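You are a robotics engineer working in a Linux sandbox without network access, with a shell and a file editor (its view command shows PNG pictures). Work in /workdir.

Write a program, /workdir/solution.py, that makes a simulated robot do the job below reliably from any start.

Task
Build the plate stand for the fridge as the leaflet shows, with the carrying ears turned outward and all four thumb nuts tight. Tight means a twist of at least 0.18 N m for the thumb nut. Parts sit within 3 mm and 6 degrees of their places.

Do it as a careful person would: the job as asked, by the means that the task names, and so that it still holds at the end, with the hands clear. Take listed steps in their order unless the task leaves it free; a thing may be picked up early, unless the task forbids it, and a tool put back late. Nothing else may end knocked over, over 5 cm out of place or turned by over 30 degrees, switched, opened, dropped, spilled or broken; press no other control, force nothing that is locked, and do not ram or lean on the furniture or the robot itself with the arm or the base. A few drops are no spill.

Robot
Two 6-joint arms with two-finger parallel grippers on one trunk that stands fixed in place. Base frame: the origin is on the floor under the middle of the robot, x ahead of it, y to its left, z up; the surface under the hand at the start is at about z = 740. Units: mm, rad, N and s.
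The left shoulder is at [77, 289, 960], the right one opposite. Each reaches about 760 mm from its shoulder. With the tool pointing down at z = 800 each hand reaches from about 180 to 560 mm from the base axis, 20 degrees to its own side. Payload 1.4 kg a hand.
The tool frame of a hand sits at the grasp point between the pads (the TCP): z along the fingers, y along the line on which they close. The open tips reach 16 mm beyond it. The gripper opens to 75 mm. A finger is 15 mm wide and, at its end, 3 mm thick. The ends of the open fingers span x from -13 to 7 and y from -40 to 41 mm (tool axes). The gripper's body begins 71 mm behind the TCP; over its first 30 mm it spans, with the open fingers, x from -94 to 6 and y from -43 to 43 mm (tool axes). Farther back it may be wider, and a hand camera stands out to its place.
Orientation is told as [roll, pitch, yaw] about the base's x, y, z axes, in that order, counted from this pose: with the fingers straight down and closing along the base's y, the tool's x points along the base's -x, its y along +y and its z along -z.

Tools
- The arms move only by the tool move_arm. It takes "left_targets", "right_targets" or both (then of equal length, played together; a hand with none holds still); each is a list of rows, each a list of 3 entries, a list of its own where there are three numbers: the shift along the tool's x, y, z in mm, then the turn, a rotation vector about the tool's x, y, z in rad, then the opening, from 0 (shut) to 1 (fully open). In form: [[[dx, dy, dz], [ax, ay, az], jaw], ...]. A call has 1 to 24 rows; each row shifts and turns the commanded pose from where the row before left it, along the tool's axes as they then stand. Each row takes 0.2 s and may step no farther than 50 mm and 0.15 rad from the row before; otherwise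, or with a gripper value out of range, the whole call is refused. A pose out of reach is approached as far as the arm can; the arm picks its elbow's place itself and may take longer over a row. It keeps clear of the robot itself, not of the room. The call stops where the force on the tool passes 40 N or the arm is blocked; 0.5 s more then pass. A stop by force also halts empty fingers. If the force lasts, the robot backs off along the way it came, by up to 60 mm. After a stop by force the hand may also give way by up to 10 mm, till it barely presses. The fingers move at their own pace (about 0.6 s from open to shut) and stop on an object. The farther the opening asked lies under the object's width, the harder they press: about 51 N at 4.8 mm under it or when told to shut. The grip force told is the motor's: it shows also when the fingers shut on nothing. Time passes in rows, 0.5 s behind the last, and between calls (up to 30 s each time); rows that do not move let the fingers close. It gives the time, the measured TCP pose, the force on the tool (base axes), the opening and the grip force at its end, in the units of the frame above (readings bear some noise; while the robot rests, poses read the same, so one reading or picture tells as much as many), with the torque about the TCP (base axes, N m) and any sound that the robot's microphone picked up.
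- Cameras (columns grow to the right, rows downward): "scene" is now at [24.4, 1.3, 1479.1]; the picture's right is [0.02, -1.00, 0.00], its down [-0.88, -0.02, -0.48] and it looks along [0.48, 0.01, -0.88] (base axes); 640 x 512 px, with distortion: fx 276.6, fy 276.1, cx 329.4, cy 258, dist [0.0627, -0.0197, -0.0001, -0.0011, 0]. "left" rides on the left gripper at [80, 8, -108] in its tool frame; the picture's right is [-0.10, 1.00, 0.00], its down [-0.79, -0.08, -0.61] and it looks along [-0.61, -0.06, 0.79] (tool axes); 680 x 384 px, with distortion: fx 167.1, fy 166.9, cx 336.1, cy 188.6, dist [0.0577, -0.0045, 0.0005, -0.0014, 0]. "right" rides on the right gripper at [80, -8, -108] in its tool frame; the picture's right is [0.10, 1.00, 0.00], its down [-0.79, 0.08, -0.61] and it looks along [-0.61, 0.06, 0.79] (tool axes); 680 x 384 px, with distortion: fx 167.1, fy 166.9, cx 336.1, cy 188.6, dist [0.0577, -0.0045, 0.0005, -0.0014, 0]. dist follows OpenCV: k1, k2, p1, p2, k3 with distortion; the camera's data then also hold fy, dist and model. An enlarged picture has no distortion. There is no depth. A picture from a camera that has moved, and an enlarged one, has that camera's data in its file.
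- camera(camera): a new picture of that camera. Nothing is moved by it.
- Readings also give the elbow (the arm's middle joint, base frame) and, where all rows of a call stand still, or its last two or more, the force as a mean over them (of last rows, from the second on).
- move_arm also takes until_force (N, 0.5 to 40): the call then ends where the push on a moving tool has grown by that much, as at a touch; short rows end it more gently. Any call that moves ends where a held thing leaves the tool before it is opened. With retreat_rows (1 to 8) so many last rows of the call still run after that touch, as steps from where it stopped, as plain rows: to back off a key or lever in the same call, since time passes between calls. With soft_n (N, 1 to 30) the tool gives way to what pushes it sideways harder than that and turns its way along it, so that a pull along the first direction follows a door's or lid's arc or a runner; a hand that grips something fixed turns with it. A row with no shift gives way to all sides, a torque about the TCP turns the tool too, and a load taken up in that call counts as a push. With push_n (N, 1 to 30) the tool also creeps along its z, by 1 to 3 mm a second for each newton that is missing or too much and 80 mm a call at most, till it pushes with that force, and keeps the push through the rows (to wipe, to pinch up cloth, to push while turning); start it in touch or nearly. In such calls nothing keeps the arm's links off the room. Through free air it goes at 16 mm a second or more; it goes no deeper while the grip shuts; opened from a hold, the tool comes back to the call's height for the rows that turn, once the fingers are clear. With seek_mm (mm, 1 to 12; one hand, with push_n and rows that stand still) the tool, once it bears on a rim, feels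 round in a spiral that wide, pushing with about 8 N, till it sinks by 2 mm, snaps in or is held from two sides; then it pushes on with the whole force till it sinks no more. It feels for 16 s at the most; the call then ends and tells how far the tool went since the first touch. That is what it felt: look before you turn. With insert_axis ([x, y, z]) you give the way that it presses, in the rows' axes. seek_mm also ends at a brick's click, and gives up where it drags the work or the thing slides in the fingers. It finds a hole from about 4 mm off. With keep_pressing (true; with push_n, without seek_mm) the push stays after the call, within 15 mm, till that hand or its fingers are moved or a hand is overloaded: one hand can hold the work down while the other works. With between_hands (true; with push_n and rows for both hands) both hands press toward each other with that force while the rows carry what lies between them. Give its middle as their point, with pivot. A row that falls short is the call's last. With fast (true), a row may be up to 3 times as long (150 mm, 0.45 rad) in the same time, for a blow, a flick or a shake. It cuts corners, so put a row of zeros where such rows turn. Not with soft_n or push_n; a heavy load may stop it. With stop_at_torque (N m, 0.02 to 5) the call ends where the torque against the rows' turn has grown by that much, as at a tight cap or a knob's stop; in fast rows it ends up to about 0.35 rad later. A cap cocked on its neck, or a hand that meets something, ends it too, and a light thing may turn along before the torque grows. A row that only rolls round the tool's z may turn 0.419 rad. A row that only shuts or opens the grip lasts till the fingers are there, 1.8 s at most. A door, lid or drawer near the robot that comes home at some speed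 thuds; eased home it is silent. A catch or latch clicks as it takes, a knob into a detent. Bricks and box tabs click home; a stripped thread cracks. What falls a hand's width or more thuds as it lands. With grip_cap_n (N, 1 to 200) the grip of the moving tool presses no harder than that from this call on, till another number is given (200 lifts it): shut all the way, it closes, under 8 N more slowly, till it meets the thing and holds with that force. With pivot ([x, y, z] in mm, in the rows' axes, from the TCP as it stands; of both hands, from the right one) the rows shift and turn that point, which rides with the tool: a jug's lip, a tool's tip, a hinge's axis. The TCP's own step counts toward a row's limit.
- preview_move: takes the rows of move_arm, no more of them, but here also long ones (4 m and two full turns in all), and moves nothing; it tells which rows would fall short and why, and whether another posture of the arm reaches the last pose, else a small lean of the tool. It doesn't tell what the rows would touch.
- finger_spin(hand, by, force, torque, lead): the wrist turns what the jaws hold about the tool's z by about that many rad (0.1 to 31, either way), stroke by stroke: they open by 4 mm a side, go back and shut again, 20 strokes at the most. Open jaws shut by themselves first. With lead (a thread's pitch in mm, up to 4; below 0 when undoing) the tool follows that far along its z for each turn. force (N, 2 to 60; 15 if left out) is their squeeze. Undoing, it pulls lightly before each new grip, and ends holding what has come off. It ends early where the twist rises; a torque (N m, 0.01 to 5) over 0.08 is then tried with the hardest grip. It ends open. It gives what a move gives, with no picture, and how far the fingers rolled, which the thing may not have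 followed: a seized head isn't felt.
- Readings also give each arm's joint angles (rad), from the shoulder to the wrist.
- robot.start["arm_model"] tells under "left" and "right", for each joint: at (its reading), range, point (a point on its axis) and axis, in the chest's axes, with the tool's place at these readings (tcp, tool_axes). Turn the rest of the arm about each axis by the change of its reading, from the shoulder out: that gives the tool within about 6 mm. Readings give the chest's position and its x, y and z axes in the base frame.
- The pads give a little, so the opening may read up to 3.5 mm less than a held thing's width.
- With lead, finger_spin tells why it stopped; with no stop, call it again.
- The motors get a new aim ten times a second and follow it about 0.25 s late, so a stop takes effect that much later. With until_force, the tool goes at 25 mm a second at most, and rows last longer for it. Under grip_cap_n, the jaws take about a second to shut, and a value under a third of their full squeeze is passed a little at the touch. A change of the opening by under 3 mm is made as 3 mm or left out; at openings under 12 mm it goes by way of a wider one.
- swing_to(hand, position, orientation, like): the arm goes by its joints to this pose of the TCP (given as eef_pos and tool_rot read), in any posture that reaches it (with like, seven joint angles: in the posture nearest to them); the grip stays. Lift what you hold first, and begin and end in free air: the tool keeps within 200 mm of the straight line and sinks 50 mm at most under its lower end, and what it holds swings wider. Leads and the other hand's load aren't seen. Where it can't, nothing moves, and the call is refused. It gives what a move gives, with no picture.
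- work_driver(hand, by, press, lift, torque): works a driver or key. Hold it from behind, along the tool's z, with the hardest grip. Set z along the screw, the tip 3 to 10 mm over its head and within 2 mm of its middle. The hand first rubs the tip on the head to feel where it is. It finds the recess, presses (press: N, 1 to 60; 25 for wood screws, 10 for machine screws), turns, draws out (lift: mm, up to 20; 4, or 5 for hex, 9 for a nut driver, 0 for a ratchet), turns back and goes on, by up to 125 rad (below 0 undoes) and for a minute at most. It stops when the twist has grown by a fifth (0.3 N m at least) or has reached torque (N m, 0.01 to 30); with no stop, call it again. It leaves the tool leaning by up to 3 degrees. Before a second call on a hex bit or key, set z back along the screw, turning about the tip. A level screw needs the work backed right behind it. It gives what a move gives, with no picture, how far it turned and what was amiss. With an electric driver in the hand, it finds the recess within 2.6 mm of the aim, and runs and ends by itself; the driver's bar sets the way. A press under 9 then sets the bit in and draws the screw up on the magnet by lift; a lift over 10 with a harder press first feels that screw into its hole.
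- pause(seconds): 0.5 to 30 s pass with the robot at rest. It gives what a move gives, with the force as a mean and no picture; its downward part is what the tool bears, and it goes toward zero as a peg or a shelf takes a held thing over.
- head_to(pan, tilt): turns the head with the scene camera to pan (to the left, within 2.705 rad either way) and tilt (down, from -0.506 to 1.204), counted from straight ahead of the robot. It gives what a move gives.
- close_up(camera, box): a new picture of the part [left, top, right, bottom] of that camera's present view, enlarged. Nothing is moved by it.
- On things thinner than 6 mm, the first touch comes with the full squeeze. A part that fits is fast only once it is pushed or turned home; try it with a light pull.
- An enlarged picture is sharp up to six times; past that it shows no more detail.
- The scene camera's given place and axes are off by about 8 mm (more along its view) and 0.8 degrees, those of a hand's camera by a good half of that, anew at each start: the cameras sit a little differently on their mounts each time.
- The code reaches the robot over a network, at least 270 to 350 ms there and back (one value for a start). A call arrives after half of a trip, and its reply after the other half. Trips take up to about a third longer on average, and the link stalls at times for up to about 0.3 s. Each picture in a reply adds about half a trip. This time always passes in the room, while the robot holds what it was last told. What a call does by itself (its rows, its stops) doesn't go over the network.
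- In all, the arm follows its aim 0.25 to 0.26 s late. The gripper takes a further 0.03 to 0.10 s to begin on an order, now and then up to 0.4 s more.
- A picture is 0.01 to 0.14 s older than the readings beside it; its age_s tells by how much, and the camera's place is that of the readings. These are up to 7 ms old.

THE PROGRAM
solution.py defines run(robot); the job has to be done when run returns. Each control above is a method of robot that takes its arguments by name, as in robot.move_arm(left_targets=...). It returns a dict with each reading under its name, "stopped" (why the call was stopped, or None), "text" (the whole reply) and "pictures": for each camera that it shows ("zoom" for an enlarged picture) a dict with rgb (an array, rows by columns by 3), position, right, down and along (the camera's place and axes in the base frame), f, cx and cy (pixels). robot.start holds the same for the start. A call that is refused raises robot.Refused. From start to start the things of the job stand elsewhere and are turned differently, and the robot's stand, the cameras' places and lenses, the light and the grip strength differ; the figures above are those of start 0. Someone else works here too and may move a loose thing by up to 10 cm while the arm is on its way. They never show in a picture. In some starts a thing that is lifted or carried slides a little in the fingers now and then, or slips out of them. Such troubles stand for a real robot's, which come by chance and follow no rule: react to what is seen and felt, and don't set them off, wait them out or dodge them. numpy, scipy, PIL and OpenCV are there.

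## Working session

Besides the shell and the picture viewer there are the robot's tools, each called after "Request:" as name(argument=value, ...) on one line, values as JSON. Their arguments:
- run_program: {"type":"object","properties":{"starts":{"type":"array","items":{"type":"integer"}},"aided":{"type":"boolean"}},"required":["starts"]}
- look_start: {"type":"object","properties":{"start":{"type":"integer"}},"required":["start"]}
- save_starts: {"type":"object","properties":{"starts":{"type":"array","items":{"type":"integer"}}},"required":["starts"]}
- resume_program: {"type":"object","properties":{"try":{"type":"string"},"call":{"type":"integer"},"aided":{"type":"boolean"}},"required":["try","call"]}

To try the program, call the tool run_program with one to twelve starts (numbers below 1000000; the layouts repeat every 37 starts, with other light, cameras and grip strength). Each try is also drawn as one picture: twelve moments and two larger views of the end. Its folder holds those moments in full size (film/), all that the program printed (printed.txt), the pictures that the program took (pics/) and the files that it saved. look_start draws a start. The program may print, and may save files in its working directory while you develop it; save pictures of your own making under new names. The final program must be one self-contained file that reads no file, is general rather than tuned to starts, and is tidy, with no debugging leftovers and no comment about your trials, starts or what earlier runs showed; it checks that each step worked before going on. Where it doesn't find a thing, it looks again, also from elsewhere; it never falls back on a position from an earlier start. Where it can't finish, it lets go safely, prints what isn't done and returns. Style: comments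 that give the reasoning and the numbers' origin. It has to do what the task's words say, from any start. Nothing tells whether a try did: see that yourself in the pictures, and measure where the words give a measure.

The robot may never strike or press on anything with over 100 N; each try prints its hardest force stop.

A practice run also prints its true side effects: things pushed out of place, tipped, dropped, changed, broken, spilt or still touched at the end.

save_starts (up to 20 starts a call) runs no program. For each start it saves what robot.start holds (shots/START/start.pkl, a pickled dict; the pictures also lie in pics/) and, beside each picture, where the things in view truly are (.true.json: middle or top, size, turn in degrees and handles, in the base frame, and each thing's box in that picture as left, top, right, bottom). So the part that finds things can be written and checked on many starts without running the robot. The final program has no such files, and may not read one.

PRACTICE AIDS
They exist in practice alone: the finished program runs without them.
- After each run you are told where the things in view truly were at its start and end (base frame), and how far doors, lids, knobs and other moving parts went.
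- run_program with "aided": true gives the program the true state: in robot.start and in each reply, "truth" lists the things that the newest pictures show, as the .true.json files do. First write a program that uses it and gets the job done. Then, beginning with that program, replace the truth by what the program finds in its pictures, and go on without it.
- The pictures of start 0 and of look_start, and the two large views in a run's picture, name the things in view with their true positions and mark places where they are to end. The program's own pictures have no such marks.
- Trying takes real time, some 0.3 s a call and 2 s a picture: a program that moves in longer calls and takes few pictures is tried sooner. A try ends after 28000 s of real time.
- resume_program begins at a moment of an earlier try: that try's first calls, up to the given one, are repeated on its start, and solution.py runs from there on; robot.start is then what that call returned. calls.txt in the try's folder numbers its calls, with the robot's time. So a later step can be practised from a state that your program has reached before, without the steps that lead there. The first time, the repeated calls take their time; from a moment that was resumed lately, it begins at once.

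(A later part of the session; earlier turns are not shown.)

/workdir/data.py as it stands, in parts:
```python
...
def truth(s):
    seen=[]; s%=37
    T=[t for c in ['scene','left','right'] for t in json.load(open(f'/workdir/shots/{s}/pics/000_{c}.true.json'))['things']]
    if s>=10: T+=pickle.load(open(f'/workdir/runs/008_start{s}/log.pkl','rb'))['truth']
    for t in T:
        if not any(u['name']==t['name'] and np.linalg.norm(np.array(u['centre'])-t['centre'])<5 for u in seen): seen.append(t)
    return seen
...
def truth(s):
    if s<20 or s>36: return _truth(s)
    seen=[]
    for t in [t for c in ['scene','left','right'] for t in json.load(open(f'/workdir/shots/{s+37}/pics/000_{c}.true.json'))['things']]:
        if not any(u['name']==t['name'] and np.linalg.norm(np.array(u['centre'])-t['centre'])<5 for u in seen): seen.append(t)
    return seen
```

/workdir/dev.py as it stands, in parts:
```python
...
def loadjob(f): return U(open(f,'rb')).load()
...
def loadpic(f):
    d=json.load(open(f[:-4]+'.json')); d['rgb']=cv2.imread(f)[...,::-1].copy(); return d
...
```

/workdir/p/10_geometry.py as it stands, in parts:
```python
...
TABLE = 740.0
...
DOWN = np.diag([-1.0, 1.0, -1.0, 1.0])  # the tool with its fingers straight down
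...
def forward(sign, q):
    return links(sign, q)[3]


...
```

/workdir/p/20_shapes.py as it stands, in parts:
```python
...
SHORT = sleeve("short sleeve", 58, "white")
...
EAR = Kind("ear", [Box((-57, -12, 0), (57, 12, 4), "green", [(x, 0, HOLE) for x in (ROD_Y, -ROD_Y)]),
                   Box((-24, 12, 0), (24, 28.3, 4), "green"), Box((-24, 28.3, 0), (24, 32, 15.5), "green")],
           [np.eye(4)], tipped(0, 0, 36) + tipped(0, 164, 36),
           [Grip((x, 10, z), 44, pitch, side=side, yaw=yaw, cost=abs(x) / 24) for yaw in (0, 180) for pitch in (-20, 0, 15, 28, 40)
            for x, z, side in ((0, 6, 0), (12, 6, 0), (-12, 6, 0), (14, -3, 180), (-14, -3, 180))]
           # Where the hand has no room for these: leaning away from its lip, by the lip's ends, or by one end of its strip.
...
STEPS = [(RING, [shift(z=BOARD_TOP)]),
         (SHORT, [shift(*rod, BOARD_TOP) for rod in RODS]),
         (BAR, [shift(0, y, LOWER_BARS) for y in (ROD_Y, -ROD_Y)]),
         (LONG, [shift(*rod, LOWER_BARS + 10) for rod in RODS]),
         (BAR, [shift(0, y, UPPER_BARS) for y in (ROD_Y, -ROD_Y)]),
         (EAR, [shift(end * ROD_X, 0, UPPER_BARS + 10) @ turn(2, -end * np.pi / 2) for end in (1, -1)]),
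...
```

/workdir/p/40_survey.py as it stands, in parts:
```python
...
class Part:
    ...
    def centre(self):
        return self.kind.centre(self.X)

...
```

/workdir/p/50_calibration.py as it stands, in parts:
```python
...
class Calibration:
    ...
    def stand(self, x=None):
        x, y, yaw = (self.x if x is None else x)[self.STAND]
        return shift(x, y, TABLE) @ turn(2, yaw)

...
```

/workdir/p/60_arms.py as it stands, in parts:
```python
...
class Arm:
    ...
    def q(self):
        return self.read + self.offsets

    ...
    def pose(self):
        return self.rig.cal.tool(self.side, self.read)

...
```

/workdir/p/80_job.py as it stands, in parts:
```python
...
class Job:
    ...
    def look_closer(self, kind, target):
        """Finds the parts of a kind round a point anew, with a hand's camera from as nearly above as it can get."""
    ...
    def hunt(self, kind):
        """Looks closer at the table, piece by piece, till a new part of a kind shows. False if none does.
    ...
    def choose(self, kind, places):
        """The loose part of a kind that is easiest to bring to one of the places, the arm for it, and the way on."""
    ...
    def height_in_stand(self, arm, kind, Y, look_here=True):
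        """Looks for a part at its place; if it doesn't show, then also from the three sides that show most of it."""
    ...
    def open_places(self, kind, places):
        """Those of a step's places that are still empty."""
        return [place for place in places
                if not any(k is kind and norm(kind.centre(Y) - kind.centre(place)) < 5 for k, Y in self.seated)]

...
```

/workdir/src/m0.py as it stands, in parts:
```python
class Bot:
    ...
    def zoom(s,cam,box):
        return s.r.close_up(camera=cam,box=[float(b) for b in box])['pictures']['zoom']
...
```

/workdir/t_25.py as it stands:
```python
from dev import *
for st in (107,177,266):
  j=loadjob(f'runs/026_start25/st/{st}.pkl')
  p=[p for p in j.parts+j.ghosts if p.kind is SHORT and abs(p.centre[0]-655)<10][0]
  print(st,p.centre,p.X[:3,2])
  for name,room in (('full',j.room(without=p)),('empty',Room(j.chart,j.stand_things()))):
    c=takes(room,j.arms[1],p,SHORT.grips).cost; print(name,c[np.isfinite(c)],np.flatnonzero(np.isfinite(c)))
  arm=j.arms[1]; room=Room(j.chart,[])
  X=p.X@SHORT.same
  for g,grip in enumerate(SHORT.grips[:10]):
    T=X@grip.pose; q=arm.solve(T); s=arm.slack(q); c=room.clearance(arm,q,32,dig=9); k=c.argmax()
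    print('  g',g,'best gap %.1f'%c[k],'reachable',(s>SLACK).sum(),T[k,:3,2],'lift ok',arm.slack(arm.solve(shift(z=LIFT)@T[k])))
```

```bash
cd /workdir; sed -n 120,241p p/60_arms.py; ls runs/026_start25/st runs/026_start24/st | tr '\n' ' '
```

```text
        return (abs(self.aim - self.read - self.sag) > self.friction + 0.018).any()

    def learn(self, sliding):
        surprise = sliding * np.clip(self.aim - self.read - self.sag - self.way * self.friction, -0.008, 0.008)
        self.sag += 0.35 * surprise
        self.friction += 0.08 * self.way * surprise


class Rig:
    """The robot: its arms, its cameras and their calibration."""

    def __init__(self, robot):
        self.robot, self.state = robot, dict(robot.start)
        self.lenses = robot.start["pictures"]
        self.cal = Calibration({side: inv(read_pose(self.state, side)) @ frame_of(self.lenses[side]) for side in SIDES}, None)
        self.whites = {name: table_colour(picture["rgb"]) for name, picture in self.lenses.items()}
        self.arms = [Arm(self, side) for side in SIDES]

    def other(self, arm):
        return self.arms[arm is self.arms[0]]

    def call(self, tool, **arguments):
        try:
            reply = getattr(self.robot, tool)(**arguments)
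        except self.robot.Refused as refusal:
            raise Trouble(f"a call was refused: {refusal}") from refusal
        self.state.update(reply)
        return reply

    def get_in_step(self, arm):
        """Rows count from the last command. Where that isn't known, one absolute move sets it."""
        if not arm.in_step:
            aim = arm.read + arm.sag
            T = forward(arm.sign, aim)
            # If it is refused, the learnt lags make up for the difference till the next try.
            with contextlib.suppress(Trouble):
                self.call("swing_to", hand=arm.side, position=T[:3, 3].tolist(), like=np.insert(aim, 2, 0).tolist(),
                          orientation=Rotation.from_matrix((T @ DOWN)[:3, :3]).as_euler("xyz").tolist())
                arm.aim, arm.in_step = aim, True

    def send(self, commands, jaws=None, **options):
        """Plays joint commands {arm: (n, 6)}, the present one first, as rows of move_arm.

        `jaws` are the openings on the way to each further command, if they change.
        """
        # Long steps are cut up, alike for both arms, to keep under 50 mm and 0.15 rad a row (if fast, 3 times that).
        pieces, stride = 1, 3 if options.get("fast") else 1
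        for arm, c in commands.items():
            T = forward(arm.sign, c)
            steps = np.array([untwist(step) for step in inv(T[:-1]) @ T[1:]])
            pieces = np.maximum(pieces, np.maximum(norm(steps[:, :3], axis=1) / 47, norm(steps[:, 3:], axis=1) / 0.145) / stride)
        marks = np.r_[0, np.concatenate([i + np.arange(1, n + 1) / n for i, n in enumerate(np.ceil(pieces))])]
        commands = {arm: np.column_stack([np.interp(marks, range(len(c)), j) for j in c.T]) for arm, c in commands.items()}
        for first in range(0, len(marks) - 1, 24):
            for arm, c in commands.items():
                T = forward(arm.sign, c[first:first + 25])
                options[arm.side + "_targets"] = rows = []
                for x, mark in zip(map(untwist, inv(T[:-1]) @ T[1:]), marks[first:]):
                    if jaws is not None:
                        arm.jaw = float(jaws[min(int(mark), len(jaws) - 1)])
                    rows.append([x[:3].tolist(), x[3:].tolist(), arm.jaw / FULL])
            stopped = self.call("move_arm", **options)["stopped"]
            for arm, c in commands.items():
                arm.aim, arm.in_step = (arm.read, False) if stopped else (c[first:first + 25][-1], arm.in_step)
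            if stopped:
                raise Trouble(f"a move was stopped: {stopped}")

    def follow(self, paths, free=False, **options):
        """Moves arms along paths {arm: postures} of equal length; `free` says that they end in free air."""
        plans = {arm: arm.commands(path) for arm, path in paths.items()}
        self.send({arm: np.vstack([c, c[-1]]) for arm, (c, _) in plans.items()}, **options)
        for arm, (_, sliding) in plans.items():
            if free and arm.has_strayed():
                # The robot has changed a row, to keep clear of itself; the next rows would count from elsewhere.
                arm.in_step = False
                self.get_in_step(arm)
                self.follow({arm: arm.sweep(paths[arm][-1:])})
            else:
                arm.learn(sliding & free)

    def set_jaws(self, openings, squeeze=200):
        for arm, opening in openings.items():
            arm.jaw = float(np.clip(opening, 0, FULL))
        self.send({arm: np.array([arm.aim] * 2) for arm in openings}, grip_cap_n=squeeze)

    def overview(self):
        """The table in three enlarged pictures of the head camera: x from 145 to 800, y to 700 either way."""
        lens = self.lenses["scene"]
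        tiles = []
        for middle in (-0.56, 0, 0.56):
            box = lens["f"] * np.array([middle - 0.42, -0.27, middle + 0.42, 0.402]) + [lens["cx"], lens["cy"]] * 2
            tiles.append(self.snap("scene", box))
        if self.cal.head is None:
            self.cal.head = frame_of(tiles[0])
        return mosaic(tiles)

    def scene_view(self, picture):
        hands = [thing for arm in self.arms for thing in hand_at(arm.pose, arm.opening)]
        return View(picture, self.cal.camera("scene"), self.whites["scene"], [MOUNT, *hands])

    def snap(self, camera, box):
        """An enlarged picture of a box, which is pushed inside the camera's view if need be."""
        size = np.array(self.lenses[camera]["rgb"].shape[1::-1])
        extent = np.minimum(np.subtract(box[2:], box[:2]), size)
        corner = np.clip(box[:2], 0, size - extent)
        return self.call("close_up", camera=camera, box=np.r_[corner, corner + extent].round(2).tolist())["pictures"]["zoom"]

    def hand_view(self, arm, picture):
        return View(picture, self.cal.camera(arm.side, arm.read), self.whites[arm.side], hand_at(arm.pose, arm.opening))

    def look(self, arm, points, narrowest=150):
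        """An enlarged view, from a hand's camera, of as many of the points as it can show."""
        lens = self.lenses[arm.side]
        size = np.array(lens["rgb"].shape[1::-1])
        local = put(inv(self.cal.camera(arm.side, arm.read)), points)
        flat = (local[:, :2] / np.maximum(local[:, 2:], 10)).clip(-1.05, 1.05)
        half = max(narrowest / 2, ((np.ptp(flat, axis=0) * lens["f"] / 2 + 8) * size[0] / size).max()) * size / size[0]
        middle = (flat.min(0) + flat.max(0)) / 2
        middle = middle * (1 + lens["dist"][0] * middle @ middle) * lens["f"] + [lens["cx"], lens["cy"]]
        return self.hand_view(arm, self.snap(arm.side, np.r_[middle - half, middle + half]))


runs/026_start24/st: 118.pkl 139.pkl 173.pkl 187.pkl 210.pkl 225.pkl 248.pkl 269.pkl 29.pkl 290.pkl 315.pkl 340.pkl 363.pkl 378.pkl 413.pkl 436.pkl 450.pkl 478.pkl 535.pkl 551.pkl 605.pkl 620.pkl 637.pkl 655.pkl 664.pkl 677.pkl 684.pkl 72.pkl 768.pkl 95.pkl  runs/026_start25/st: 105.pkl 107.pkl 111.pkl 115.pkl 119.pkl 121.pkl 123.pkl 125.pkl 138.pkl 159.pkl 163.pkl 167.pkl 173.pkl 177.pkl 180.pkl 182.pkl 184.pkl 186.pkl 188.pkl 191.pkl 193.pkl 196.pkl 198.pkl 201.pkl 218.pkl 240.pkl 262.pkl 266.pkl 269.pkl 273.pkl 276.pkl 278.pkl 285.pkl 287.pkl 289.pkl 29.pkl 292.pkl 294.pkl 297.pkl 299.pkl 302.pkl 305.pkl 307.pkl 311.pkl 314.pkl 317.pkl 321.pkl 323.pkl 326.pkl 328.pkl 331.pkl 333.pkl 70.pkl 93.pkl 97.pkl 99.pkl 
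```

```bash
cd /workdir; cat > t_smoke.py <<'E'
from dev import *
def mock(j,run):
    pic=loadpic(sorted(glob.glob(f'runs/{run}/pics/*zoom.png'))[-1]); r=j.rig
    def setq(arm,q):
        T=forward(arm.sign,q); r.state[arm.side+'_eef_pos']=T[:3,3]; r.state[arm.side+'_tool_rot']=Rotation.from_matrix((T@DOWN)[:3,:3]).as_euler('xyz'); r.state[arm.side+'_joint angles']=np.insert(q,2,0); arm.aim=q
    def follow(paths,free=0,**k):
        for arm,p in paths.items(): assert np.isfinite(p).all(); setq(arm,p[-1]); print('   move',arm.side,arm.pose[:3,3].round())
    r.follow=follow; r.get_in_step=lambda a:0; r.snap=lambda *a:pic
    return j
j=mock(loadjob('runs/026_start25/st/107.pkl'),'026_start25'); j.failed=getattr(j,'failed',[])
t=time.time(); p=[p for p in j.parts+j.ghosts if p.kind is SHORT and abs(p.centre[0]-655)<10][0]
print([(q.kind.name,q.centre.round(),q.good,q.close) for q in j.parts if q.kind is SHORT])
print('choose',j.choose(SHORT,j.open_places(*STEPS[1])),time.time()-t)
j.look_closer(SHORT,p.centre); print(time.time()-t,[(q.centre.round(),q.good,q.close) for q in j.parts if q.kind is SHORT])
j.see_stand=lambda *a,**k:j.cal.stand()
print(j.height_in_stand(j.arms[0],EAR,STEPS[5][1][0]),time.time()-t)
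j.searched=[(x,y,TABLE) for x in (200,345) for y in np.arange(-480,481,160)]; j.searched=[np.array(s) for s in j.searched]
print(j.hunt(SHORT),time.time()-t)
E
OMP_NUM_THREADS=1 python3 t_smoke.py; cat tmp/fa.txt tmp/fb.txt
```

```text
[('short sleeve', array([ 656., -198.,  749.]), 0.7464788556098938, True), ('short sleeve', array([ 768., -236.,  770.]), 0.4, False), ('short sleeve', array([ 756., -188.,  769.]), 0.4, False)]
choose None 0.21691513061523438
   move right [ 587. -128.  896.]
3.252385139465332 [(array([ 716., -252.,  751.]), 0.8823529481887817, True), (array([ 656., -198.,  749.]), 0.7464788556098938, True), (array([ 768., -236.,  770.]), 0.4, False)]
   move right [ 328. -398. 1168.]
   move left [ 253.  158. 1001.]
   move left [306. 236. 996.]
   move left [ 331.  404. 1176.]
   move right [298.  95. 995.]
None 4.6839165687561035
   move right [ 570. -117.  886.]
True 6.664365530014038
```

```bash
cd /workdir; OMP_NUM_THREADS=1 python3 t_25.py | grep -v "  g"; cat tmp/fa.txt tmp/fb.txt; cat p/70_planning.py | sed -n 1,330p
```

```text
107 [ 656.35 -197.84  749.22] [ 0.99 -0.14  0.01]
full [] []
empty [1.49 4.5 ] [21 22]
177 [ 656.52 -199.54  750.24] [ 0.98 -0.17  0.06]
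full [5.5] [22]
empty [1.49 3.97] [21 22]
266 [ 656.52 -199.54  750.24] [ 0.98 -0.17  0.06]
full [8.28 3.97] [21 22]
empty [1.49 3.97] [21 22]
# ---------------------------------------------------------------------------------- planning

MARGIN = 16.0  # kept from everything on long moves: the arm trails by up to 1 cm, and things are known to 5 mm
SLACK = 0.03  # kept from the joints' ends, so that the commands can lead (rad)
BACK = 65.0  # a hand looks at a part from this far before it takes it
LIFT = 25.0  # a part goes straight up this far, off its peg or rails, before it is carried
OWN_GAP = 5.0  # kept from the mounting plate on top of all else, as the robot changes any row that would touch it
HAND_BOX = np.array([(-94, -70, -150), (104, 70, TIP)])
HAND_BALLS = np.array([(-5, 0, -5, 25), (-25, 0, -45, 42), (-44, 0, -90, 62), (35, 0, -118, 25), (88, 0, -118, 32)])


def apart(A, B):
    """How far the hand's ends are moved from one tool pose to another."""
    return norm(put(A, HAND_BOX) - put(B, HAND_BOX), axis=-1).max(-1)


def hand_points(opening, dense=False):
    """The hand's corners in the tool's frame, the fingers' first; if dense, points between them too."""
    groups = [put(Y, s.corners) for s in FINGER for Y in (shift(y=opening / 2), MIRROR @ shift(y=opening / 2))]
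    groups += [s.corners for s in PALM]
    if dense:
        groups = [(a + b) / 2 for g in groups for a, b in itertools.combinations_with_replacement(g, 2)]
    return np.vstack(groups)


def box_gap(box, points):
    return np.maximum(box.lo - points, points - box.hi).max(-1)


def hand_gap(points, opening):
    """How far points in the tool's frame are from the hand, at least."""
    beside = np.column_stack([points[:, 0], abs(points[:, 1]) - opening / 2, points[:, 2]])
    return np.min([(p @ s.planes[:, :3].T + s.planes[:, 3]).max(1)
                   for p, solids in ((beside, FINGER), (points, PALM)) for s in solids], axis=0)


def arm_balls(frames):
    """Balls (n, 8, 4) that cover forearm and wrist, sized from pictures of the arm."""
    elbow, pitch, wrist, tool = (frame[..., :3, 3] for frame in frames)
    centres = [elbow + s * (pitch - elbow) for s in (0, 0.25, 0.5, 0.75, 1)]
    centres += [(pitch + wrist) / 2, wrist, put(frames[2], [(-10, 0, 60)])[..., 0, :]]
    radii = np.broadcast_to([45, 45, 45, 45, 45, 45, 55, 42], tool.shape[:-1] + (8,))
    return np.concatenate([np.stack(centres, -2), radii[..., None]], -1)


def own_gap(frames):
    """With the wrist bent and rolled far, the camera comes to the hand's own forearm."""
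    camera = put(frames[3], PALM[3].corners.mean(0, keepdims=True))
    return norm(camera - arm_balls(frames)[:, 3:5, :3], axis=2).min(1) - 72


def plate_gap(arm, q, opening):
    """How far the hand keeps from the mounting plate by the joints' readings, which the robot itself goes by."""
    T = forward(arm.sign, q - arm.offsets)
    gap, near = np.full(len(T), 99.0), (T[:, 0, 3] < 350) & (T[:, 2, 3] < 1000)
    corners = put(T[near], hand_points(opening))
    edges = T[near, None, :3, 3] * (0, 1, 0) + [(PLATE.hi[0], y, z) for y in range(-144, 145, 12) for z in (PLATE.lo[2], PLATE.hi[2])]
    edges = put(inv(T[near]), edges.clip(PLATE.lo, PLATE.hi))
    gap[near] = np.minimum(box_gap(PLATE, corners).min(1), hand_gap(edges.reshape(-1, 3), opening).reshape(edges.shape[:2]).min(1))
    return gap - OWN_GAP


def behind_plate(arm, T, point):
    """For tool poses T: whether the mounting plate hides a point on the table from the hand's camera, or nearly."""
    eye = (T @ arm.rig.cal.mounts[arm.side])[..., :3, 3]
    share = ((eye[..., 2:] - PLATE.hi[2]) / np.maximum(eye[..., 2:] - point[2], 1)).clip(0)
    return box_gap(PLATE, eye + share * (point - eye)) < 10


def put_balls(T, rows):
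    return np.concatenate([put(T, rows[:, :3]), np.broadcast_to(rows[:, 3:], (*T.shape[:-2], len(rows), 1))], -1)


def arms_gap(arms, postures):
    """How far the two arms keep from each other, in postures whose arrays broadcast."""
    a, b = (np.concatenate([arm_balls(frames), put_balls(frames[3], HAND_BALLS)], -2)
            for frames in (arm.frames(q) for arm, q in zip(arms, postures)))
    a, b = a[..., :, None, :], b[..., None, :, :]
    return (norm(a[..., :3] - b[..., :3], axis=-1) - a[..., 3] - b[..., 3]).min((-1, -2))


def row_of_balls(a, b, radius=4):
    return np.insert(np.linspace(a, b, int(norm(np.subtract(a, b)) / 12)), 3, radius, axis=1)


JOINT_WEIGHTS = np.array([1, 1, 1, 0.6, 0.5, 0.3])


def leg(a, b):
    """Postures from a (left out) to b, 25 mrad apart at most."""
    return np.linspace(a, b, 2 + int(abs(b - a).max() / 0.025))[1:]


def by_stops(stops, free):
    """The shortest free way from the first posture to the second through any of the others."""
    cost = norm((stops[:, None] - stops) * JOINT_WEIGHTS, axis=2) + 0.25
    checked = set()
    for _ in range(100):
        distance, before = dijkstra(cost, indices=1, return_predecessors=True)
        if np.isinf(distance[0]):
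            break
        way = [0]
        while way[-1] != 1:
            way.append(before[way[-1]])
        # The legs at the ends are the likeliest to be blocked.
        for i, j in sorted(set(zip(way, way[1:])) - checked, key=min):
            if not free(leg(stops[i], stops[j])).all():
                cost[i, j] = cost[j, i] = np.inf
                break
            checked.add((i, j))
        else:
            return stops[way]
    return None


def by_trees(stops, free):
    """A free way from the first posture to the second, by random trees that grow from both till they meet."""
    def grow(tree, target):
        branch = min(tree, key=lambda way: norm((way[-1] - target) * JOINT_WEIGHTS))
        steps = leg(branch[-1], target)
        count = np.r_[free(steps), False].argmin()
        if count:
            tree.append([*branch, steps[count - 1]])
        return count, count == len(steps)

    random, trees = np.random.default_rng(0), [[[end]] for end in stops[:2]]
    for _ in range(1000):
        tree, other = sorted(trees, key=lambda t: len(t) * random.random())
        near = tree[random.integers(len(tree))][-1] if random.random() < 0.8 else random.choice(stops)
        if grow(tree, near + random.normal(size=6) * random.choice((0.04, 0.1, 0.25)) / JOINT_WEIGHTS)[0] \
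                and grow(other, tree[-1][-1])[1]:
            rough = trees[0][-1] + trees[1][-1][-2::-1]
            way, k = rough[:1], 0
            while k < len(rough) - 1:
                k = next((j for j in range(len(rough) - 1, k + 1, -1) if free(leg(rough[k], rough[j])).all()), k + 1)
                way.append(rough[k])
            return np.array(way)
    return None


class Room:
    """All that an arm has to keep clear of: the furniture, some things, and perhaps the other arm."""

    def __init__(self, chart, things, other=None, posture=None, failed=()):
        self.chart, self.things, self.failed = chart, things, failed
        small = [np.zeros((3, 4))] + [balls(*thing) for thing in things]  # the tree below needs three balls at least
        if chart.leaflet is not None:
            small += [row_of_balls((x, y, TABLE), (x + LEAN * CARD, y, TABLE + CARD)) for x, y in chart.leaflet]
        # The head's mast and the shoulders, with room for the distance that the robot keeps from itself.
        self.large = np.array([(0, 0, z, 70) for z in range(850, 1400, 70)]
                              + [(60, y, z, r) for y in (300, -300) for z, r in ((880, 50), (950, 70))])
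        if other is not None:
            frames = other.frames(other.q if posture is None else posture)
            small.append(np.insert(put(frames[3], hand_points(other.opening, True)), 3, 4 if posture is None else 0, axis=1))
            self.large = np.vstack([self.large, arm_balls(frames)])
        self.small = np.vstack(small)
        self.tree = cKDTree(self.small[:, :3])

    def reluctance(self, T):
        """A cost for tool poses that are like ones in which a step has failed."""
        return sum(4 * ramp(apart(T, pose), 60, 10) for pose in self.failed)

    def furniture_gap(self, points):
        """How far points are from the large balls, the leaflet and what stands beside the table."""
        x, y, z = np.moveaxis(points, -1, 0)
        low, high = self.chart.sides
        # Beyond the table's sides there may be a wall, or someone else's things.
        gap = np.minimum(y - low, high - y) + 15
        if self.chart.leaflet is not None:
            (x0, y0), (x1, y1) = self.chart.leaflet
            before = x0 + (x1 - x0) * (y - y0) / (y1 - y0) + LEAN * (z - TABLE) - x
            gap = np.minimum(gap, np.max([before, y0 - y, y - y1, z - TABLE - CARD], axis=0))
        return np.minimum(gap, (norm(points[..., None, :] - self.large[:, :3], axis=-1) - self.large[:, 3]).min(-1))

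    def ball_gap(self, rows, floor=True):
        """How far balls (n, k, 4) keep from everything, for each n."""
        centres, radii = rows[..., :3], rows[..., 3]
        distance, nearest = self.tree.query(centres, k=3)
        gap = np.min([(distance - self.small[nearest, 3]).min(-1), self.furniture_gap(centres), box_gap(PLATE, centres) - OWN_GAP], axis=0)
        if floor:
            gap = np.minimum(gap, centres[..., 2] - self.chart.height(centres))
        return (gap - radii).min(-1)

    def clearance(self, arm, q, opening, load=None, dig=0.0):
        """How far the arm in postures q (n, 6) keeps from everything, up to 30 mm; -99 out of reach.

        The fingertips may come `dig` mm nearer to the floor than that.
        """
        out = np.full(len(q), -99.0)
        valid = arm.slack(q) > SLACK
        if not valid.any():
            return out
        frames = arm.frames(q[valid])
        T, body, corners = frames[3], arm_balls(frames), hand_points(opening)
        points = put(T, corners)
        floor = points[..., 2] - self.chart.height(points) + dig * (corners[:, 2] > -11)
        gap = np.minimum(np.minimum(floor, self.furniture_gap(points)).min(1), self.ball_gap(body[:, 2:])).clip(None, 30)
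        gap = np.where(own_gap(frames) < 0, -99, np.minimum(gap, plate_gap(arm, q[valid], opening)))
        near = self.small[cKDTree(T[:, :3, 3]).query(self.small[:, :3])[0] < 210]
        local = put(inv(T), near[:, :3])
        n, m = np.nonzero(((local > HAND_BOX[0] - 35) & (local < HAND_BOX[1] + 35)).all(2) & (gap > -5)[:, None])
        np.minimum.at(gap, n, hand_gap(local[n, m], opening) - near[m, 3])
        if load is not None:
            gap = np.minimum(gap, self.ball_gap(put_balls(T, load)))
        out[valid] = gap
        return out

    def route(self, arm, goal):
        """Postures that lead to the goal posture by a free way; None if there is none."""
        opening, load = max(arm.opening, arm.jaw), arm.load
        ends = np.array([arm.q, goal])
        poses, gaps = arm.frames(ends)[3], self.clearance(arm, ends, opening, load)
        stops = [np.r_[end[0], 0, 1.2, 0.5, np.pi / 2, roll] for end in ends for roll in (0, *ends[:, 5])]
        for T in poses:
            outward = np.r_[unit(T[:2, 3] - (60, 300 * arm.sign)), 0]
            for up, inward, pitch in itertools.product((30, 65, 105, 150, 200, 260), (0, 60, 140, -60), (0, 0.5)):
                via = twist(np.r_[0, 0, 0, pitch * np.cross(outward, UP)]) @ T
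                via[:3, 3] = T[:3, 3] + up * UP - inward * outward
                stops.append(arm.solve(via))
            stops += [arm.solve(T @ shift(z=-back)) for back in (30, 70)]

        for search_way, margin, widening in ((by_stops, MARGIN, 0.2), (by_stops, MARGIN, 0.06),
                                             (by_trees, MARGIN, 0.1), (by_trees, 0.6 * MARGIN, 0.03)):
            def free(q):
                # Next to its ends a way may be as tight as they are.
                gone = apart(arm.frames(np.nan_to_num(q))[3][:, None], poses)
                needed = np.minimum(margin, (gaps.clip(-20) - 2.5 + widening * gone).min(1))
                return self.clearance(arm, q, opening, load) >= needed

            way = search_way(np.vstack([ends, np.array(stops)[free(np.array(stops))]]), free)
            if way is not None:
                return way[1:]
        return None

    def access(self, arm, T, width, spare=7.0):
        """What it costs to bring the hand, open by `spare` mm a side, to each of the tool poses T,
        and the poses from which to do it: straight back along the fingers, or straight up."""
        cost, before = np.full(len(T), np.inf), T.copy()
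        q, opening = arm.solve(T), width + 2 * spare
        gap = self.clearance(arm, q, opening, dig=9)
        index = np.flatnonzero(gap > 0)
        gap = np.minimum(gap[index], self.clearance(arm, q[index], width + spare / 2, dig=9) + 2)
        for extra, direction in ((0, -T[index, :3, 2]), (0.3, UP)):
            way = np.repeat(T[None, index], 4, 0)
            way[..., :3, 3] += np.array([0.15, 0.35, 0.65, 1])[:, None, None] * BACK * direction
            postures = arm.solve(way)
            gaps = self.clearance(arm, postures.reshape(-1, 6), opening, dig=9).reshape(4, -1)
            least = np.minimum(gap, np.minimum(gaps[:3].min(0), gaps[3] - 5))
            reach = np.minimum(arm.slack(postures[3]), arm.slack(q[index]))
            total = np.where(least > 0, extra + (np.maximum(8 - least, 0) / 3) ** 2 + 1.5 * ramp(reach, 0.25, 0) ** 2, np.inf)
            better = total < cost[index]
            cost[index[better]], before[index[better]] = total[better], way[3, better]
        return cost, before


class Choice:
    """For one arm and each grip of a kind: the least cost, and the tool's poses that go with it."""

    def __init__(self, cost, **poses):
        """The arguments have a first axis of alternatives; the best of them is kept."""
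        best, grips = cost.argmin(0), np.arange(cost.shape[1])
        self.cost = cost[best, grips]
        self.poses = {name: value[best, grips] for name, value in poses.items()}

    def __getitem__(self, g):
        return {name: value[g] for name, value in self.poses.items()}


def takes(room, arm, part, grips, letting_go=False, tried=()):
    """How an arm can take a resting part by each of the grips, or let go of one that it has put there.

    The more tool poses have been `tried` for a look, the more one like the last is preferred.
    """
    X = np.repeat((part.X @ part.kind.same)[:, None], len(grips), 1)
    T = X @ np.array([grip.release @ grip.held if letting_go else grip.pose for grip in grips])
    cost, before = np.full(T.shape[:2], np.inf), T.copy()
    lifted = arm.slack(arm.solve(shift(z=LIFT) @ T)) > SLACK
    for span in {grip.span for grip in grips}:
        which = lifted & (T[..., 2, 2] < 0.1) & [grip.span == span for grip in grips]
        cost[which], before[which] = room.access(arm, T[which], span)
    # Rails and pegs on the mats show as clutter; a fingertip shouldn't land on any.
    for g, grip in enumerate(grips):
        tips = put(T[:, g], [(x, y * (grip.span / 2 + d), TIP) for x in (-6, 6) for y in (1, -1) for d in (2, 9)])
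        cost[:, g] += 3 * (room.chart.read(room.chart.clutter, tips) & (tips[..., 2] < TABLE + 2 * MAT)).mean(1)
        cost[:, g] += grip.cost * (not letting_go)
    cost += 3 * behind_plate(arm, before, part.centre) + room.reluctance(T)
    if tried:
        cost += 1.5 * len(tried) ** 2 * ramp(apart(T, tried[-1]), 10, 40)
    return Choice(cost, part=X, tool=T, before=before)


def board_shown(room, arm, T, stand):
    """The share of the board's rim that a hand's camera has in view when the tool is at T."""
    rim = put(stand, [(x, y, BOARD_TOP) for x in np.linspace(-135, 135, 10) for y in (-75, 75)])
    camera = T @ arm.rig.cal.mounts[arm.side]
    local = put(inv(camera), rim)
    return np.mean((abs(local[:, :2]) < local[:, 2:]).all(1) & ~hidden(camera[:3, 3], rim, room.things, -0.5))


def fits(room, arm, kind, stand, place, grips):
    """How an arm can bring a part to its place in the stand. `room` has the stand in it.

    Besides the poses it tells how high over its place the part is clear of all, and from what
    height it has to slide down the rod by itself because the hand can go no lower.
    """
    upright = kind.same[kind.same[:, 2, 2] > 0]
    X = np.repeat((stand @ place @ upright)[:, None], len(grips), 1)
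    T = X @ np.array([grip.held for grip in grips])
    cost, before, (clear, drop) = np.full(T.shape[:2], np.inf), T.copy(), np.zeros((2, *T.shape[:2]))
    top = ROD_TOP - place[2, 3]
    lifts = np.r_[np.arange(0, top, 12), top + 10, top + MARGIN + 6]
    for g, grip in enumerate(grips):
        twin = next(k for k, other in enumerate(grips) if other.final == grip.final and (other.held == grip.held).all())
        if twin < g:
            for table in (cost, T, before, clear, drop):
                table[:, g] = table[:, twin]
        if twin < g or not grip.final:
            continue
        q = arm.solve(np.array([shift(z=lift) for lift in lifts])[:, None] @ T[:, g])
        reach = arm.slack(q)
        turns = np.flatnonzero(reach[len(lifts) // 2 if kind is RING else -2] > SLACK)
        if kind is NUT:  # the wrist has to roll a quarter turn on from there
            rolled = [arm.slack(arm.solve(T[turns, g] @ turn(2, roll))) for roll in (0.5, 1.0, 1.6)]
            turns = turns[np.min(rolled, axis=0) > SLACK]
        if not len(turns):
            continue
        gaps = room.clearance(arm, q[:, turns].reshape(-1, 6), grip.width + 8).reshape(len(lifts), -1)
        for k, s in enumerate(turns):
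            free = np.flatnonzero(gaps[:, k] > -99)
            high = free[-1] if len(free) else 0
```

```bash
cd /workdir; sed -n 330,552p p/70_planning.py; cat tmp/fa.txt tmp/fb.txt
```

```text
            high = free[-1] if len(free) else 0
            blocked = np.flatnonzero(gaps[:high + 1, k] < (0.5 if kind in (RING, NUT, EAR) else 3))
            low = blocked[-1] + 1 if len(blocked) else 0
            # Only a sleeve may slide, once it is well on its rod, and less far than would make it thud.
            if low == 0 or (kind in (SHORT, LONG) and low <= high and lifts[low] <= min(top - 25, 75)):
                clear[s, g], drop[s, g] = lifts[high], lifts[low]
                cost[s, g] = (lifts[low] / 40) ** 2 + 2 * ramp(reach[low:high + 1, s].min(), 0.25, 0) ** 2 \
                    + (max(8 - gaps[low + 1:high + 1, k].min(initial=8), 0) / 3) ** 2
        if kind is not NUT:  # which the hand leaves the way it came
            possible = np.flatnonzero(np.isfinite(cost[:, g]))
            T[possible, g, 2, 3] += drop[possible, g]
            leave, before[possible, g] = room.access(arm, T[possible, g], grip.width, spare=4)
            cost[possible, g] += 0.3 * leave
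        if kind is EAR:  # from some sides, the bars hide all of the board
            for s in np.flatnonzero(np.isfinite(cost[:, g])):
                cost[s, g] += 3 * ramp(board_shown(room, arm, shift(z=top) @ T[s, g], stand), 0.35, 0.05)
    return Choice(cost + room.reluctance(X @ np.array([grip.held for grip in grips])), part=X, tool=T, before=before, clear=clear, drop=drop)


def rolling(arm, X, start, end, step, sink=0.0):
    """Postures that turn a hand clockwise about a nut at X, from one angle to another, as it sinks by so many mm."""
    shares = eased(abs(end - start) / step)
    path = arm.solve(np.array([shift(z=-s * sink) @ X @ turn(2, -start - s * (end - start)) @ NUT.grips[0].held for s in shares]))
    if np.isnan(path).any():
        raise Trouble(f"the {arm.side} hand can't turn the nut")
    return path


def stroke(arm, X):
    """The clockwise angles between which a hand can turn about a nut at X, 3 rad at most and as far from its limits as can be."""
    angles = np.arange(-3.2, 3.21, 0.1)
    q = arm.solve(X @ turn(2, -angles) @ NUT.grips[0].held)
    here = abs(angles).argmin()
    room = np.where(own_gap(arm.frames(np.nan_to_num(q))) > 0, arm.slack(q), -1)
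    ends = [(i, j) for i in range(here + 1) for j in range(here + 1, min(i + 31, len(angles)))]
    i, j = max(ends, key=lambda e: (e[1] - e[0]) * ramp(room[e[0]:e[1] + 1].min(), 0, 0.12) + room[e[0]:e[1] + 1].min())
    return angles[i], angles[j]


def on_level_ground(chart, points):
    """For rows of points: 0 if all lie on the bare table, MAT if all on a clear piece of mat, else NaN."""
    table = morph(chart.table & (1 - chart.mats), cv2.MORPH_ERODE, 5, 5)
    mat = morph(chart.mats & (1 - chart.clutter), cv2.MORPH_ERODE, 7, 7)
    return np.where(chart.read(table, points).all(-1), 0, np.where(chart.read(mat, points).all(-1), MAT, np.nan))


def spots(room, kind, count):
    """Roomy, level places where a part can be put down the right way up, well spread over the table."""
    yaws = around(1) if kind.round else around(12)[:12 // len(kind.same)]
    X = np.array([shift(x, y, TABLE) @ turn(2, yaw) for x in range(220, 560, 20) for y in range(-480, 500, 20) for yaw in yaws])
    core = balls(kind.body, np.eye(4))
    X[:, 2, 3] += on_level_ground(room.chart, put(X, np.vstack([core[:, :3], kind.corners[::3]])))
    X = X[np.isfinite(X[:, 2, 3])]
    gap = room.ball_gap(put_balls(X, core), floor=False)
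    X, gap = X[gap > 20], gap[gap > 20]
    # Near the middle both arms reach it.
    appeal, out = np.minimum(gap, 70) - 0.15 * norm(X[:, :2, 3] - (380, 0), axis=1), []
    while len(out) < count and (appeal > -np.inf).any():
        out.append(Part(kind, X[appeal.argmax()]))
        away = norm(put(X, kind.holes) - put(out[-1].X, kind.holes), axis=-1).max(-1)
        appeal = np.where(away < 50, -np.inf, appeal - 30 * ramp(away, 200, 50))
    return out


class Onward:
    """What it costs to bring a part from a hand to any of its open places, for each arm and grip."""

    STOP = 3.0  # for putting it down and taking it anew
    HAND_OVER = 9.0  # for passing it to the other hand in the air
    EASY = 4.0  # a way that costs less than this is taken without looking further

    def __init__(self, room, arms, kind, stand, places):
        self.room, self.arms, self.kind, self.stops = room, arms, kind, None
        self.cost = {arm: np.min([fits(room, arm, kind, stand, place, kind.grips).cost for place in places], axis=0) for arm in arms}

    def allow_stops(self, more):
        """Lets it be put down on the way, twice at most, or handed over; `stops` gets the places with the cost from there."""
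        if self.stops is None:
            places = more + spots(self.room, self.kind, 10)
            down, up = ([{arm: takes(self.room, arm, place, self.kind.grips, letting_go).cost for arm in self.arms}
                         for place in places] for letting_go in (True, False))
            for _ in range(2):
                rest = [self.STOP + min((take[arm] + self.cost[arm]).min() for arm in self.arms) for take in up]
                self.cost = {arm: np.min([cost, *(d[arm] + r for d, r in zip(down, rest))], axis=0) for arm, cost in self.cost.items()}
            self.stops = [(place, r) for place, r in zip(places, rest) if np.isfinite(r)]
            self.in_one_hand = self.cost
            self.cost = {arm: np.minimum(self.cost[arm], self.HAND_OVER + self.cost[arm.rig.other(arm)].min()) for arm in self.arms}

    def add_stops(self, holder, grip):
        """Looks among many more spots for a few on which a hand can put the part down as it holds it."""
        places = (place for place in spots(self.room, self.kind, 80) if np.isfinite(takes(self.room, holder, place, [grip], True).cost[0]))
        for place in itertools.islice(places, 4):
            rest = min((takes(self.room, arm, place, self.kind.grips).cost + self.in_one_hand[arm]).min() for arm in self.arms)
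            self.stops.append((place, self.STOP + rest))


def meeting(chart, things, giver, onward):
    """Where in the air one hand can pass its part to the other, for which each grip costs `onward`.

    Tells the part's pose there, the taking grip, and the taker's pose in the part's frame.
    """
    taker, kind = giver.rig.other(giver), giver.part.kind
    turns = np.tile(np.eye(4), (1500, 1, 1))
    turns[:, :3, :3] = Rotation.random(len(turns), random_state=0).as_matrix()
    X = np.concatenate([shift(x, y, z) @ turns @ shift(*-kind.middle) for x in (330, 430) for y in (-70, 0, 70) for z in (1010, 1090)])

    def reach(arm, T):
        return np.minimum(arm.slack(arm.solve(T)), arm.slack(arm.solve(T @ shift(z=-BACK))))

    ease = reach(giver, X @ giver.hold)
    X, ease, options = X[ease > 0.12], ease[ease > 0.12], []
    for g in onward.argsort()[:24]:
        grip = kind.grips[g]
        for hold in kind.same @ grip.pose:
            # Each hand has to be clear of the other, with the open one anywhere on its way in or out.
            gap = min(hand_gap(put(inv(a) @ b @ shift(z=-back), hand_points(wide + 10, True)), narrow).min() for back in (0, 12, 30)
                      for a, b, narrow, wide in ((giver.hold, hold, giver.grip.width, grip.width), (hold, giver.hold, grip.width, giver.grip.width)))
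            if gap > 4 and np.isfinite(onward[g]):
                both = np.minimum(ease, reach(taker, X @ hold))
                options += [(onward[g] + grip.cost + 3 * ramp(gap, 12, 4) + 4 * ramp(both[k], 0.5, 0), X[k], grip, hold)
                            for k in np.argsort(-both)[:8] if both[k] > 0.12]
    for _, pose, grip, hold in sorted(options, key=lambda option: option[0])[:200]:
        qa, qb = (arm.solve(pose @ h @ np.array([np.eye(4), shift(z=-BACK)])) for arm, h in ((giver, giver.hold), (taker, hold)))
        room = Room(chart, things)
        if min(room.clearance(giver, qa, FULL, giver.load).min(), room.clearance(taker, qb, FULL).min()) > MARGIN + 5 \
                and Room(chart, [], giver, qa[0]).clearance(taker, qb, grip.width + 10).min() > 2:
            return pose, grip, hold
    raise Trouble(f"the {kind.name} can't be passed from hand to hand")


def can_take(room, arms, part):
    return any(np.isfinite(takes(room, arm, part, part.kind.grips).cost).any() for arm in arms)


def viewpoints(room, arm, target, distance):
    """Free postures from which a hand's camera has the target 17 degrees off the fingers' way,
    which is clear of them, and the tool's poses in these."""
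    eye = arm.rig.cal.mounts[arm.side][:3, 3] + distance * np.array([-np.sin(0.3), 0, np.cos(0.3)])
    T = shift(*target) @ np.array([turn(2, yaw) @ turn(1, -pitch) @ turn(2, roll) @ DOWN @ shift(*-eye)
                                   for yaw in around(18) for pitch in (0, 0.3, 0.6, 0.9) for roll in (0, 0.8, -0.8)])
    q = arm.solve(T)
    free = (arm.slack(q) > 0.15) & (T[:, 0, 3] > 205) & (room.clearance(arm, q, FULL) > MARGIN + 10)
    return q[free], T[free]


def overreach(arms, X):
    """For stands at X: how far the worst rod's end lies beyond where a hand can turn a nut, fingers straight down."""
    rods, radii, beyond = put(X, [(*rod, 0) for rod in RODS]), np.arange(320.0, 420.0), []
    for arm in arms:
        shoulder = np.array([60, 300 * arm.sign, 0])
        T = np.array([shift(*shoulder) @ shift(r, 0, TABLE + ROD_TOP + 5) for r in radii]) @ NUT.grips[0].held
        beyond.append(norm((rods - shoulder)[..., :2], axis=-1) - radii[arm.slack(arm.solve(T)) > 0.05].max(initial=320))
    return np.min(beyond, axis=0).max(-1)


def stand_goals(chart, parts, arms, here):
    """Better places for the stand, on the bare table: the best first, each with the parts in its way."""
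    X = np.array([shift(x, y, TABLE) @ turn(2, yaw_of(here) + yaw) for x in range(280, 440, 10)
                  for y in range(-140, 150, 10) for yaw in np.radians(np.arange(-100, 101, 10))])
    rim = np.array([(x, y, 0) for x in np.linspace(-135, 135, 10) for y in np.linspace(-75, 75, 6)])
    X = X[(on_level_ground(chart, put(X, rim)) == 0) & (overreach(arms, X) < overreach(arms, here) - 15)]
    gaps = np.full((len(X), len(parts) + 1), 99.0)
    for k, part in enumerate(parts):
        core = balls(*part.thing)
        gaps[:, k] = (norm(np.maximum(abs(put(inv(X), core[:, :3])[..., :2]) - (135, 75), 0), axis=-1) - core[:, 3]).min(1)
    far, near = overreach(arms, X), put(X, [(*rod, 0) for rod in RODS])[..., 0].min(1)
    cost = (np.maximum(far + 40, 0) / 40) ** 2 + 10 * (far > 0) + (np.maximum(260 - near, 0) / 20) ** 2 \
        + (ramp(gaps, 60, 8) ** 2 + 4 * (gaps < 8)).sum(1)
    while np.isfinite(cost).any():
        best = cost.argmin()
        yield X[best], [part for part, gap in zip(parts, gaps[best]) if gap < 8]
        cost[norm(put(X, rim[[0, -1]]) - put(X[best], rim[[0, -1]]), axis=-1).max(-1) < 35] = np.inf


def carried(here, goal, lift, shares):
    """The stand's poses, lifted, on the way to the goal."""
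    yaw = yaw_of(inv(here) @ goal)
    return np.array([shift(*(s * (goal - here)[:3, 3] + lift * UP)) @ here @ turn(2, s * yaw) for s in shares])


def carry_plan(chart, loose, group, arms, here, goal):
    """How both hands, on two rods that lie diagonally, carry the stand `group` to the goal: the lift,
    and for each arm its tool's poses in the stand's frame (holding, before, after). None if they can't."""
    room, core = Room(chart, loose), np.vstack([balls(body, Y) for body, Y in group])
    # Low over the table, else over the flat parts, else over the standing sleeves.
    lift = next((h for h in (18, 45, 100) if room.ball_gap(put_balls(carried(here, goal, h, np.linspace(0, 1, 19)), core)).min() > 12), None)
    if lift is None:
        return None
    way = np.array([here, *carried(here, goal, lift, np.linspace(0, 1, 7)), goal])
    rooms = [Room(chart, loose + [(body, X @ Y) for body, Y in group]) for X in (here, goal)]
    filled = max(put(Y, body[0].corners)[:, 2].max() for body, Y in group)
    grips = [(turn(2, yaw) @ Grip((0, 0, z), 8, pitch).pose, (pitch / 60) ** 2 + z / 100) for yaw in around(24)
             for z in (ROD_TOP - 45, ROD_TOP - 9) if z > filled + 6 for pitch in (0, 20, 35, 50, 65)]

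    def best_holds(arm, rod):
        G, cost = shift(*rod) @ np.array([G for G, _ in grips]), np.array([c for _, c in grips])
        q = arm.solve(way[:, None] @ G)
        reach = arm.slack(q).min(0)
        cost = cost + 3 * ramp(reach, 0.3, 0) ** 2
        keep = [k for k in cost.argsort() if reach[k] > 0.08][:40]
        G, cost, q = G[keep], cost[keep], q[:, keep]
        cost[room.clearance(arm, q.reshape(-1, 6), 8).reshape(q.shape[:2]).min(0) < MARGIN] = np.inf
        (start, before), (end, after) = (r.access(arm, X @ G, 8) for r, X in zip(rooms, (here, goal)))
        cost += 0.3 * (start + end)
        keep = np.isfinite(cost)
        poses = np.stack([G, inv(here) @ before, inv(goal) @ after], 1)
        return cost[keep], np.concatenate([q, arm.solve(np.array([before, after]))])[:, keep], poses[keep]

    best = np.inf, None
    for rod, opposite in zip(RODS, RODS[::-1]):
        (cost_a, qa, poses_a), (cost_b, qb, poses_b) = best_holds(arms[0], rod), best_holds(arms[1], opposite)
        if len(cost_a) and len(cost_b):
            # All along the way, and while either hand comes or goes with the other one holding on.
            last = len(way) - 1
            pairs = [(k, k) for k in range(len(way))] + [(0, -2), (-2, 0), (last, -1), (-1, last)]
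            gap = np.min([arms_gap(arms, (qa[i, :, None], qb[j, None])) for i, j in pairs], axis=0)
            cost = np.where(gap > 25, cost_a[:, None] + cost_b + 2 * ramp(gap, 70, 25), np.inf)
            i, j = np.unravel_index(cost.argmin(), cost.shape)
            if cost[i, j] < best[0]:
                best = cost[i, j], (lift, dict(zip(arms, (poses_a[i], poses_b[j]))))
    return best[1]


A thumb nut is tight, with a twist of 1.00 N m or more.
A thumb nut is tight, with a twist of 1.00 N m or more.
A thumb nut is tight, with a twist of 1.00 N m or more.
A thumb nut is tight, with a twist of 1.00 N m or more.
31 t143 rows4832  vp40 vp38 riR0 shR25v12 shR25v12 shR24v12 shR59 baL0x0 baL11x20 loR14 loR14 loR40 loR59 baL11x0 baL11x0 eaL19 look !!no ear can be found and taken [(([225., 388., 752.]), 163)] thR0[1.1] thR0[1.2] thR15>(480,0,740) thL0[0.7] thR45>(480,80,740) thL0[1.1]
```

```bash
cd /workdir; python3 -c "
from data import *
for s in (31,29):
  for t in truth(s):
    if 'ear' in t['name']: print(s,{k:t[k] for k in t if k!='box'})"; sleep 560; grep -hv "^A thumb" tmp/fa.txt tmp/fb.txt
```

```text
31 {'name': 'carrying ear', 'centre': [223.0, 389.0, 762.0], 'size': [114.0, 44.0, 16.0], 'yaw': 100.0, 'tilt': 16, 'foot_top_z': [748.0, 775.0]}
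31 {'name': 'carrying ear', 'centre': [290.0, 239.0, 763.0], 'size': [114.0, 44.0, 16.0], 'yaw': 154.0, 'tilt': 13, 'foot_top_z': [743.0, 783.0]}
29 {'name': 'carrying ear', 'centre': [198.0, 461.0, 760.0], 'size': [114.0, 44.0, 16.0], 'yaw': -79.0, 'tilt': 15, 'foot_top_z': [744.0, 776.0]}
29 {'name': 'carrying ear', 'centre': [190.0, 286.0, 756.0], 'size': [114.0, 44.0, 16.0], 'yaw': -92.0, 'tilt': 0, 'foot_top_z': [748.0, 764.0]}
25 t168 rows4907  vp44 vp28 riR0 shR25v12 look look loR11>(260,-180,740) shR54>(340,-240,748) shR25v12 look !!no short sleeve can be found and taken [(([ 757., -187.,  769.]), 1)] baL0x0 baL11x19 loR14 loR14 loR40 loR40 baL11x0 baL11lx-55 eaL0 eaL40 thR0[1.1] thR0[1.2] thR44>(480,0,740) thL0[0.7] thL59>(480,200,740) thL0[1.2]
26 t133 rows5271  vp44 vp30 riR14 shR25v12 shR25v12 shR49v36 shR59v12 baL0x0 baL11x20 loR14 loR14 loR39 loL49 baL0x0 baL11lx0 eaL0 eaL15>(480,0,740) eaR14 thR0[1.2] thR0[1.0] thR29>(280,-140,748) thL0[0.5] thR45>(280,-140,748) thL0[1.1]
27 t158 rows3522  vp34 vp35 riR0 shR25v12 shR25v12 shR59 shR14>(240,160,740) shL25v12 baL11x20 baL25x54 loR14 loR15 loR28 loR40 baL11x0 baL155x-64 HO(424,-10,1090) eaL0 eaL0>(220,-40,740) eaR0 thR0[1.2] !!no thumb nut can be found and taken []
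28 t126 rows4669  vp39 vp31 riR0 shL59 shL49v36 shR40v48 shR59v12 baL11x20 baL11x-19 loR27 loR27 loR49 loL50 baL11x0 baL25x0 eaL14 eaL39 thL0[1.2] thR0[1.2] thR14>(280,60,748) thL0[0.0] look !!no thumb nut can be found and taken [(([ 470., -104.,  759.]), 42)]
29 t124 rows4561  vp31 vp31 riR14 shR25v12 shR25v12 shR60v12 shR59v12 baL0x0 baL11x19 loR14 loR14 loR40 loL40 baL11x0 baL11x0 eaL0 eaL24>(320,380,748) eaL14 thR0[1.2] thL0[1.2] thR0[1.1] !!no thumb nut can be found and taken []
31 t143 rows4832  vp40 vp38 riR0 shR25v12 shR25v12 shR24v12 shR59 baL0x0 baL11x20 loR14 loR14 loR40 loR59 baL11x0 baL11x0 eaL19 look !!no ear can be found and taken [(([225., 388., 752.]), 163)] thR0[1.1] thR0[1.2] thR15>(480,0,740) thL0[0.7] thR45>(480,80,740) thL0[1.1]
32 t126 rows5232  vp38 vp30 eaR15>(500,-440,740) riR0 shR25v12 shR25v12 shR40v48 shR49v36 baL0x0 baL24x55 loR14 loR15 loR40 loR49 baL25x0 baL25lx0 eaR0 eaL0 thR0[1.2] thR0[1.1] thR60>(260,260,740) thL0[1.2] thR45>(520,60,740) thL0[1.1]
33 t118 rows4996  vp40 vp28 riL0 shR25v12 shR59 shL59 shR59v12 baL0x0 baL0x-94>(500,80,740) baL0x0 loR14 loR14 loL40 loL50 baL0x0 baL42x0 eaL40 eaL40 thR0[1.0] thR0[1.2] thL0[1.2] thL0[1.2]
34 t167 rows5199  vp40 vp33 riR0 shR25v12 shR25v12 shR59 shR40v48 baL0x0 baL11x20 loR14 loR14 loR40 loR39 baL11x0 baL25x0 eaL0 eaL40>(500,-20,740) eaR14 thR0[1.2] thR0[1.2] thL14>(500,200,740) thL0[1.2] thR29>(295,37,915) thL0[1.1]
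35 t112 rows5169  vp38 vp37 riR0 shR25v12 shR25v12 shL59 shR59 baL0x0 baL11x20 loR14 loR14 loR40 loR40 baL11x0 baL11lx0 eaL0 eaL20>(500,100,740) eaL39 thR0[1.2] thR0[1.2] thR45>(480,0,740) thL0[0.7] thR45>(480,0,740) thL0[1.1]
```

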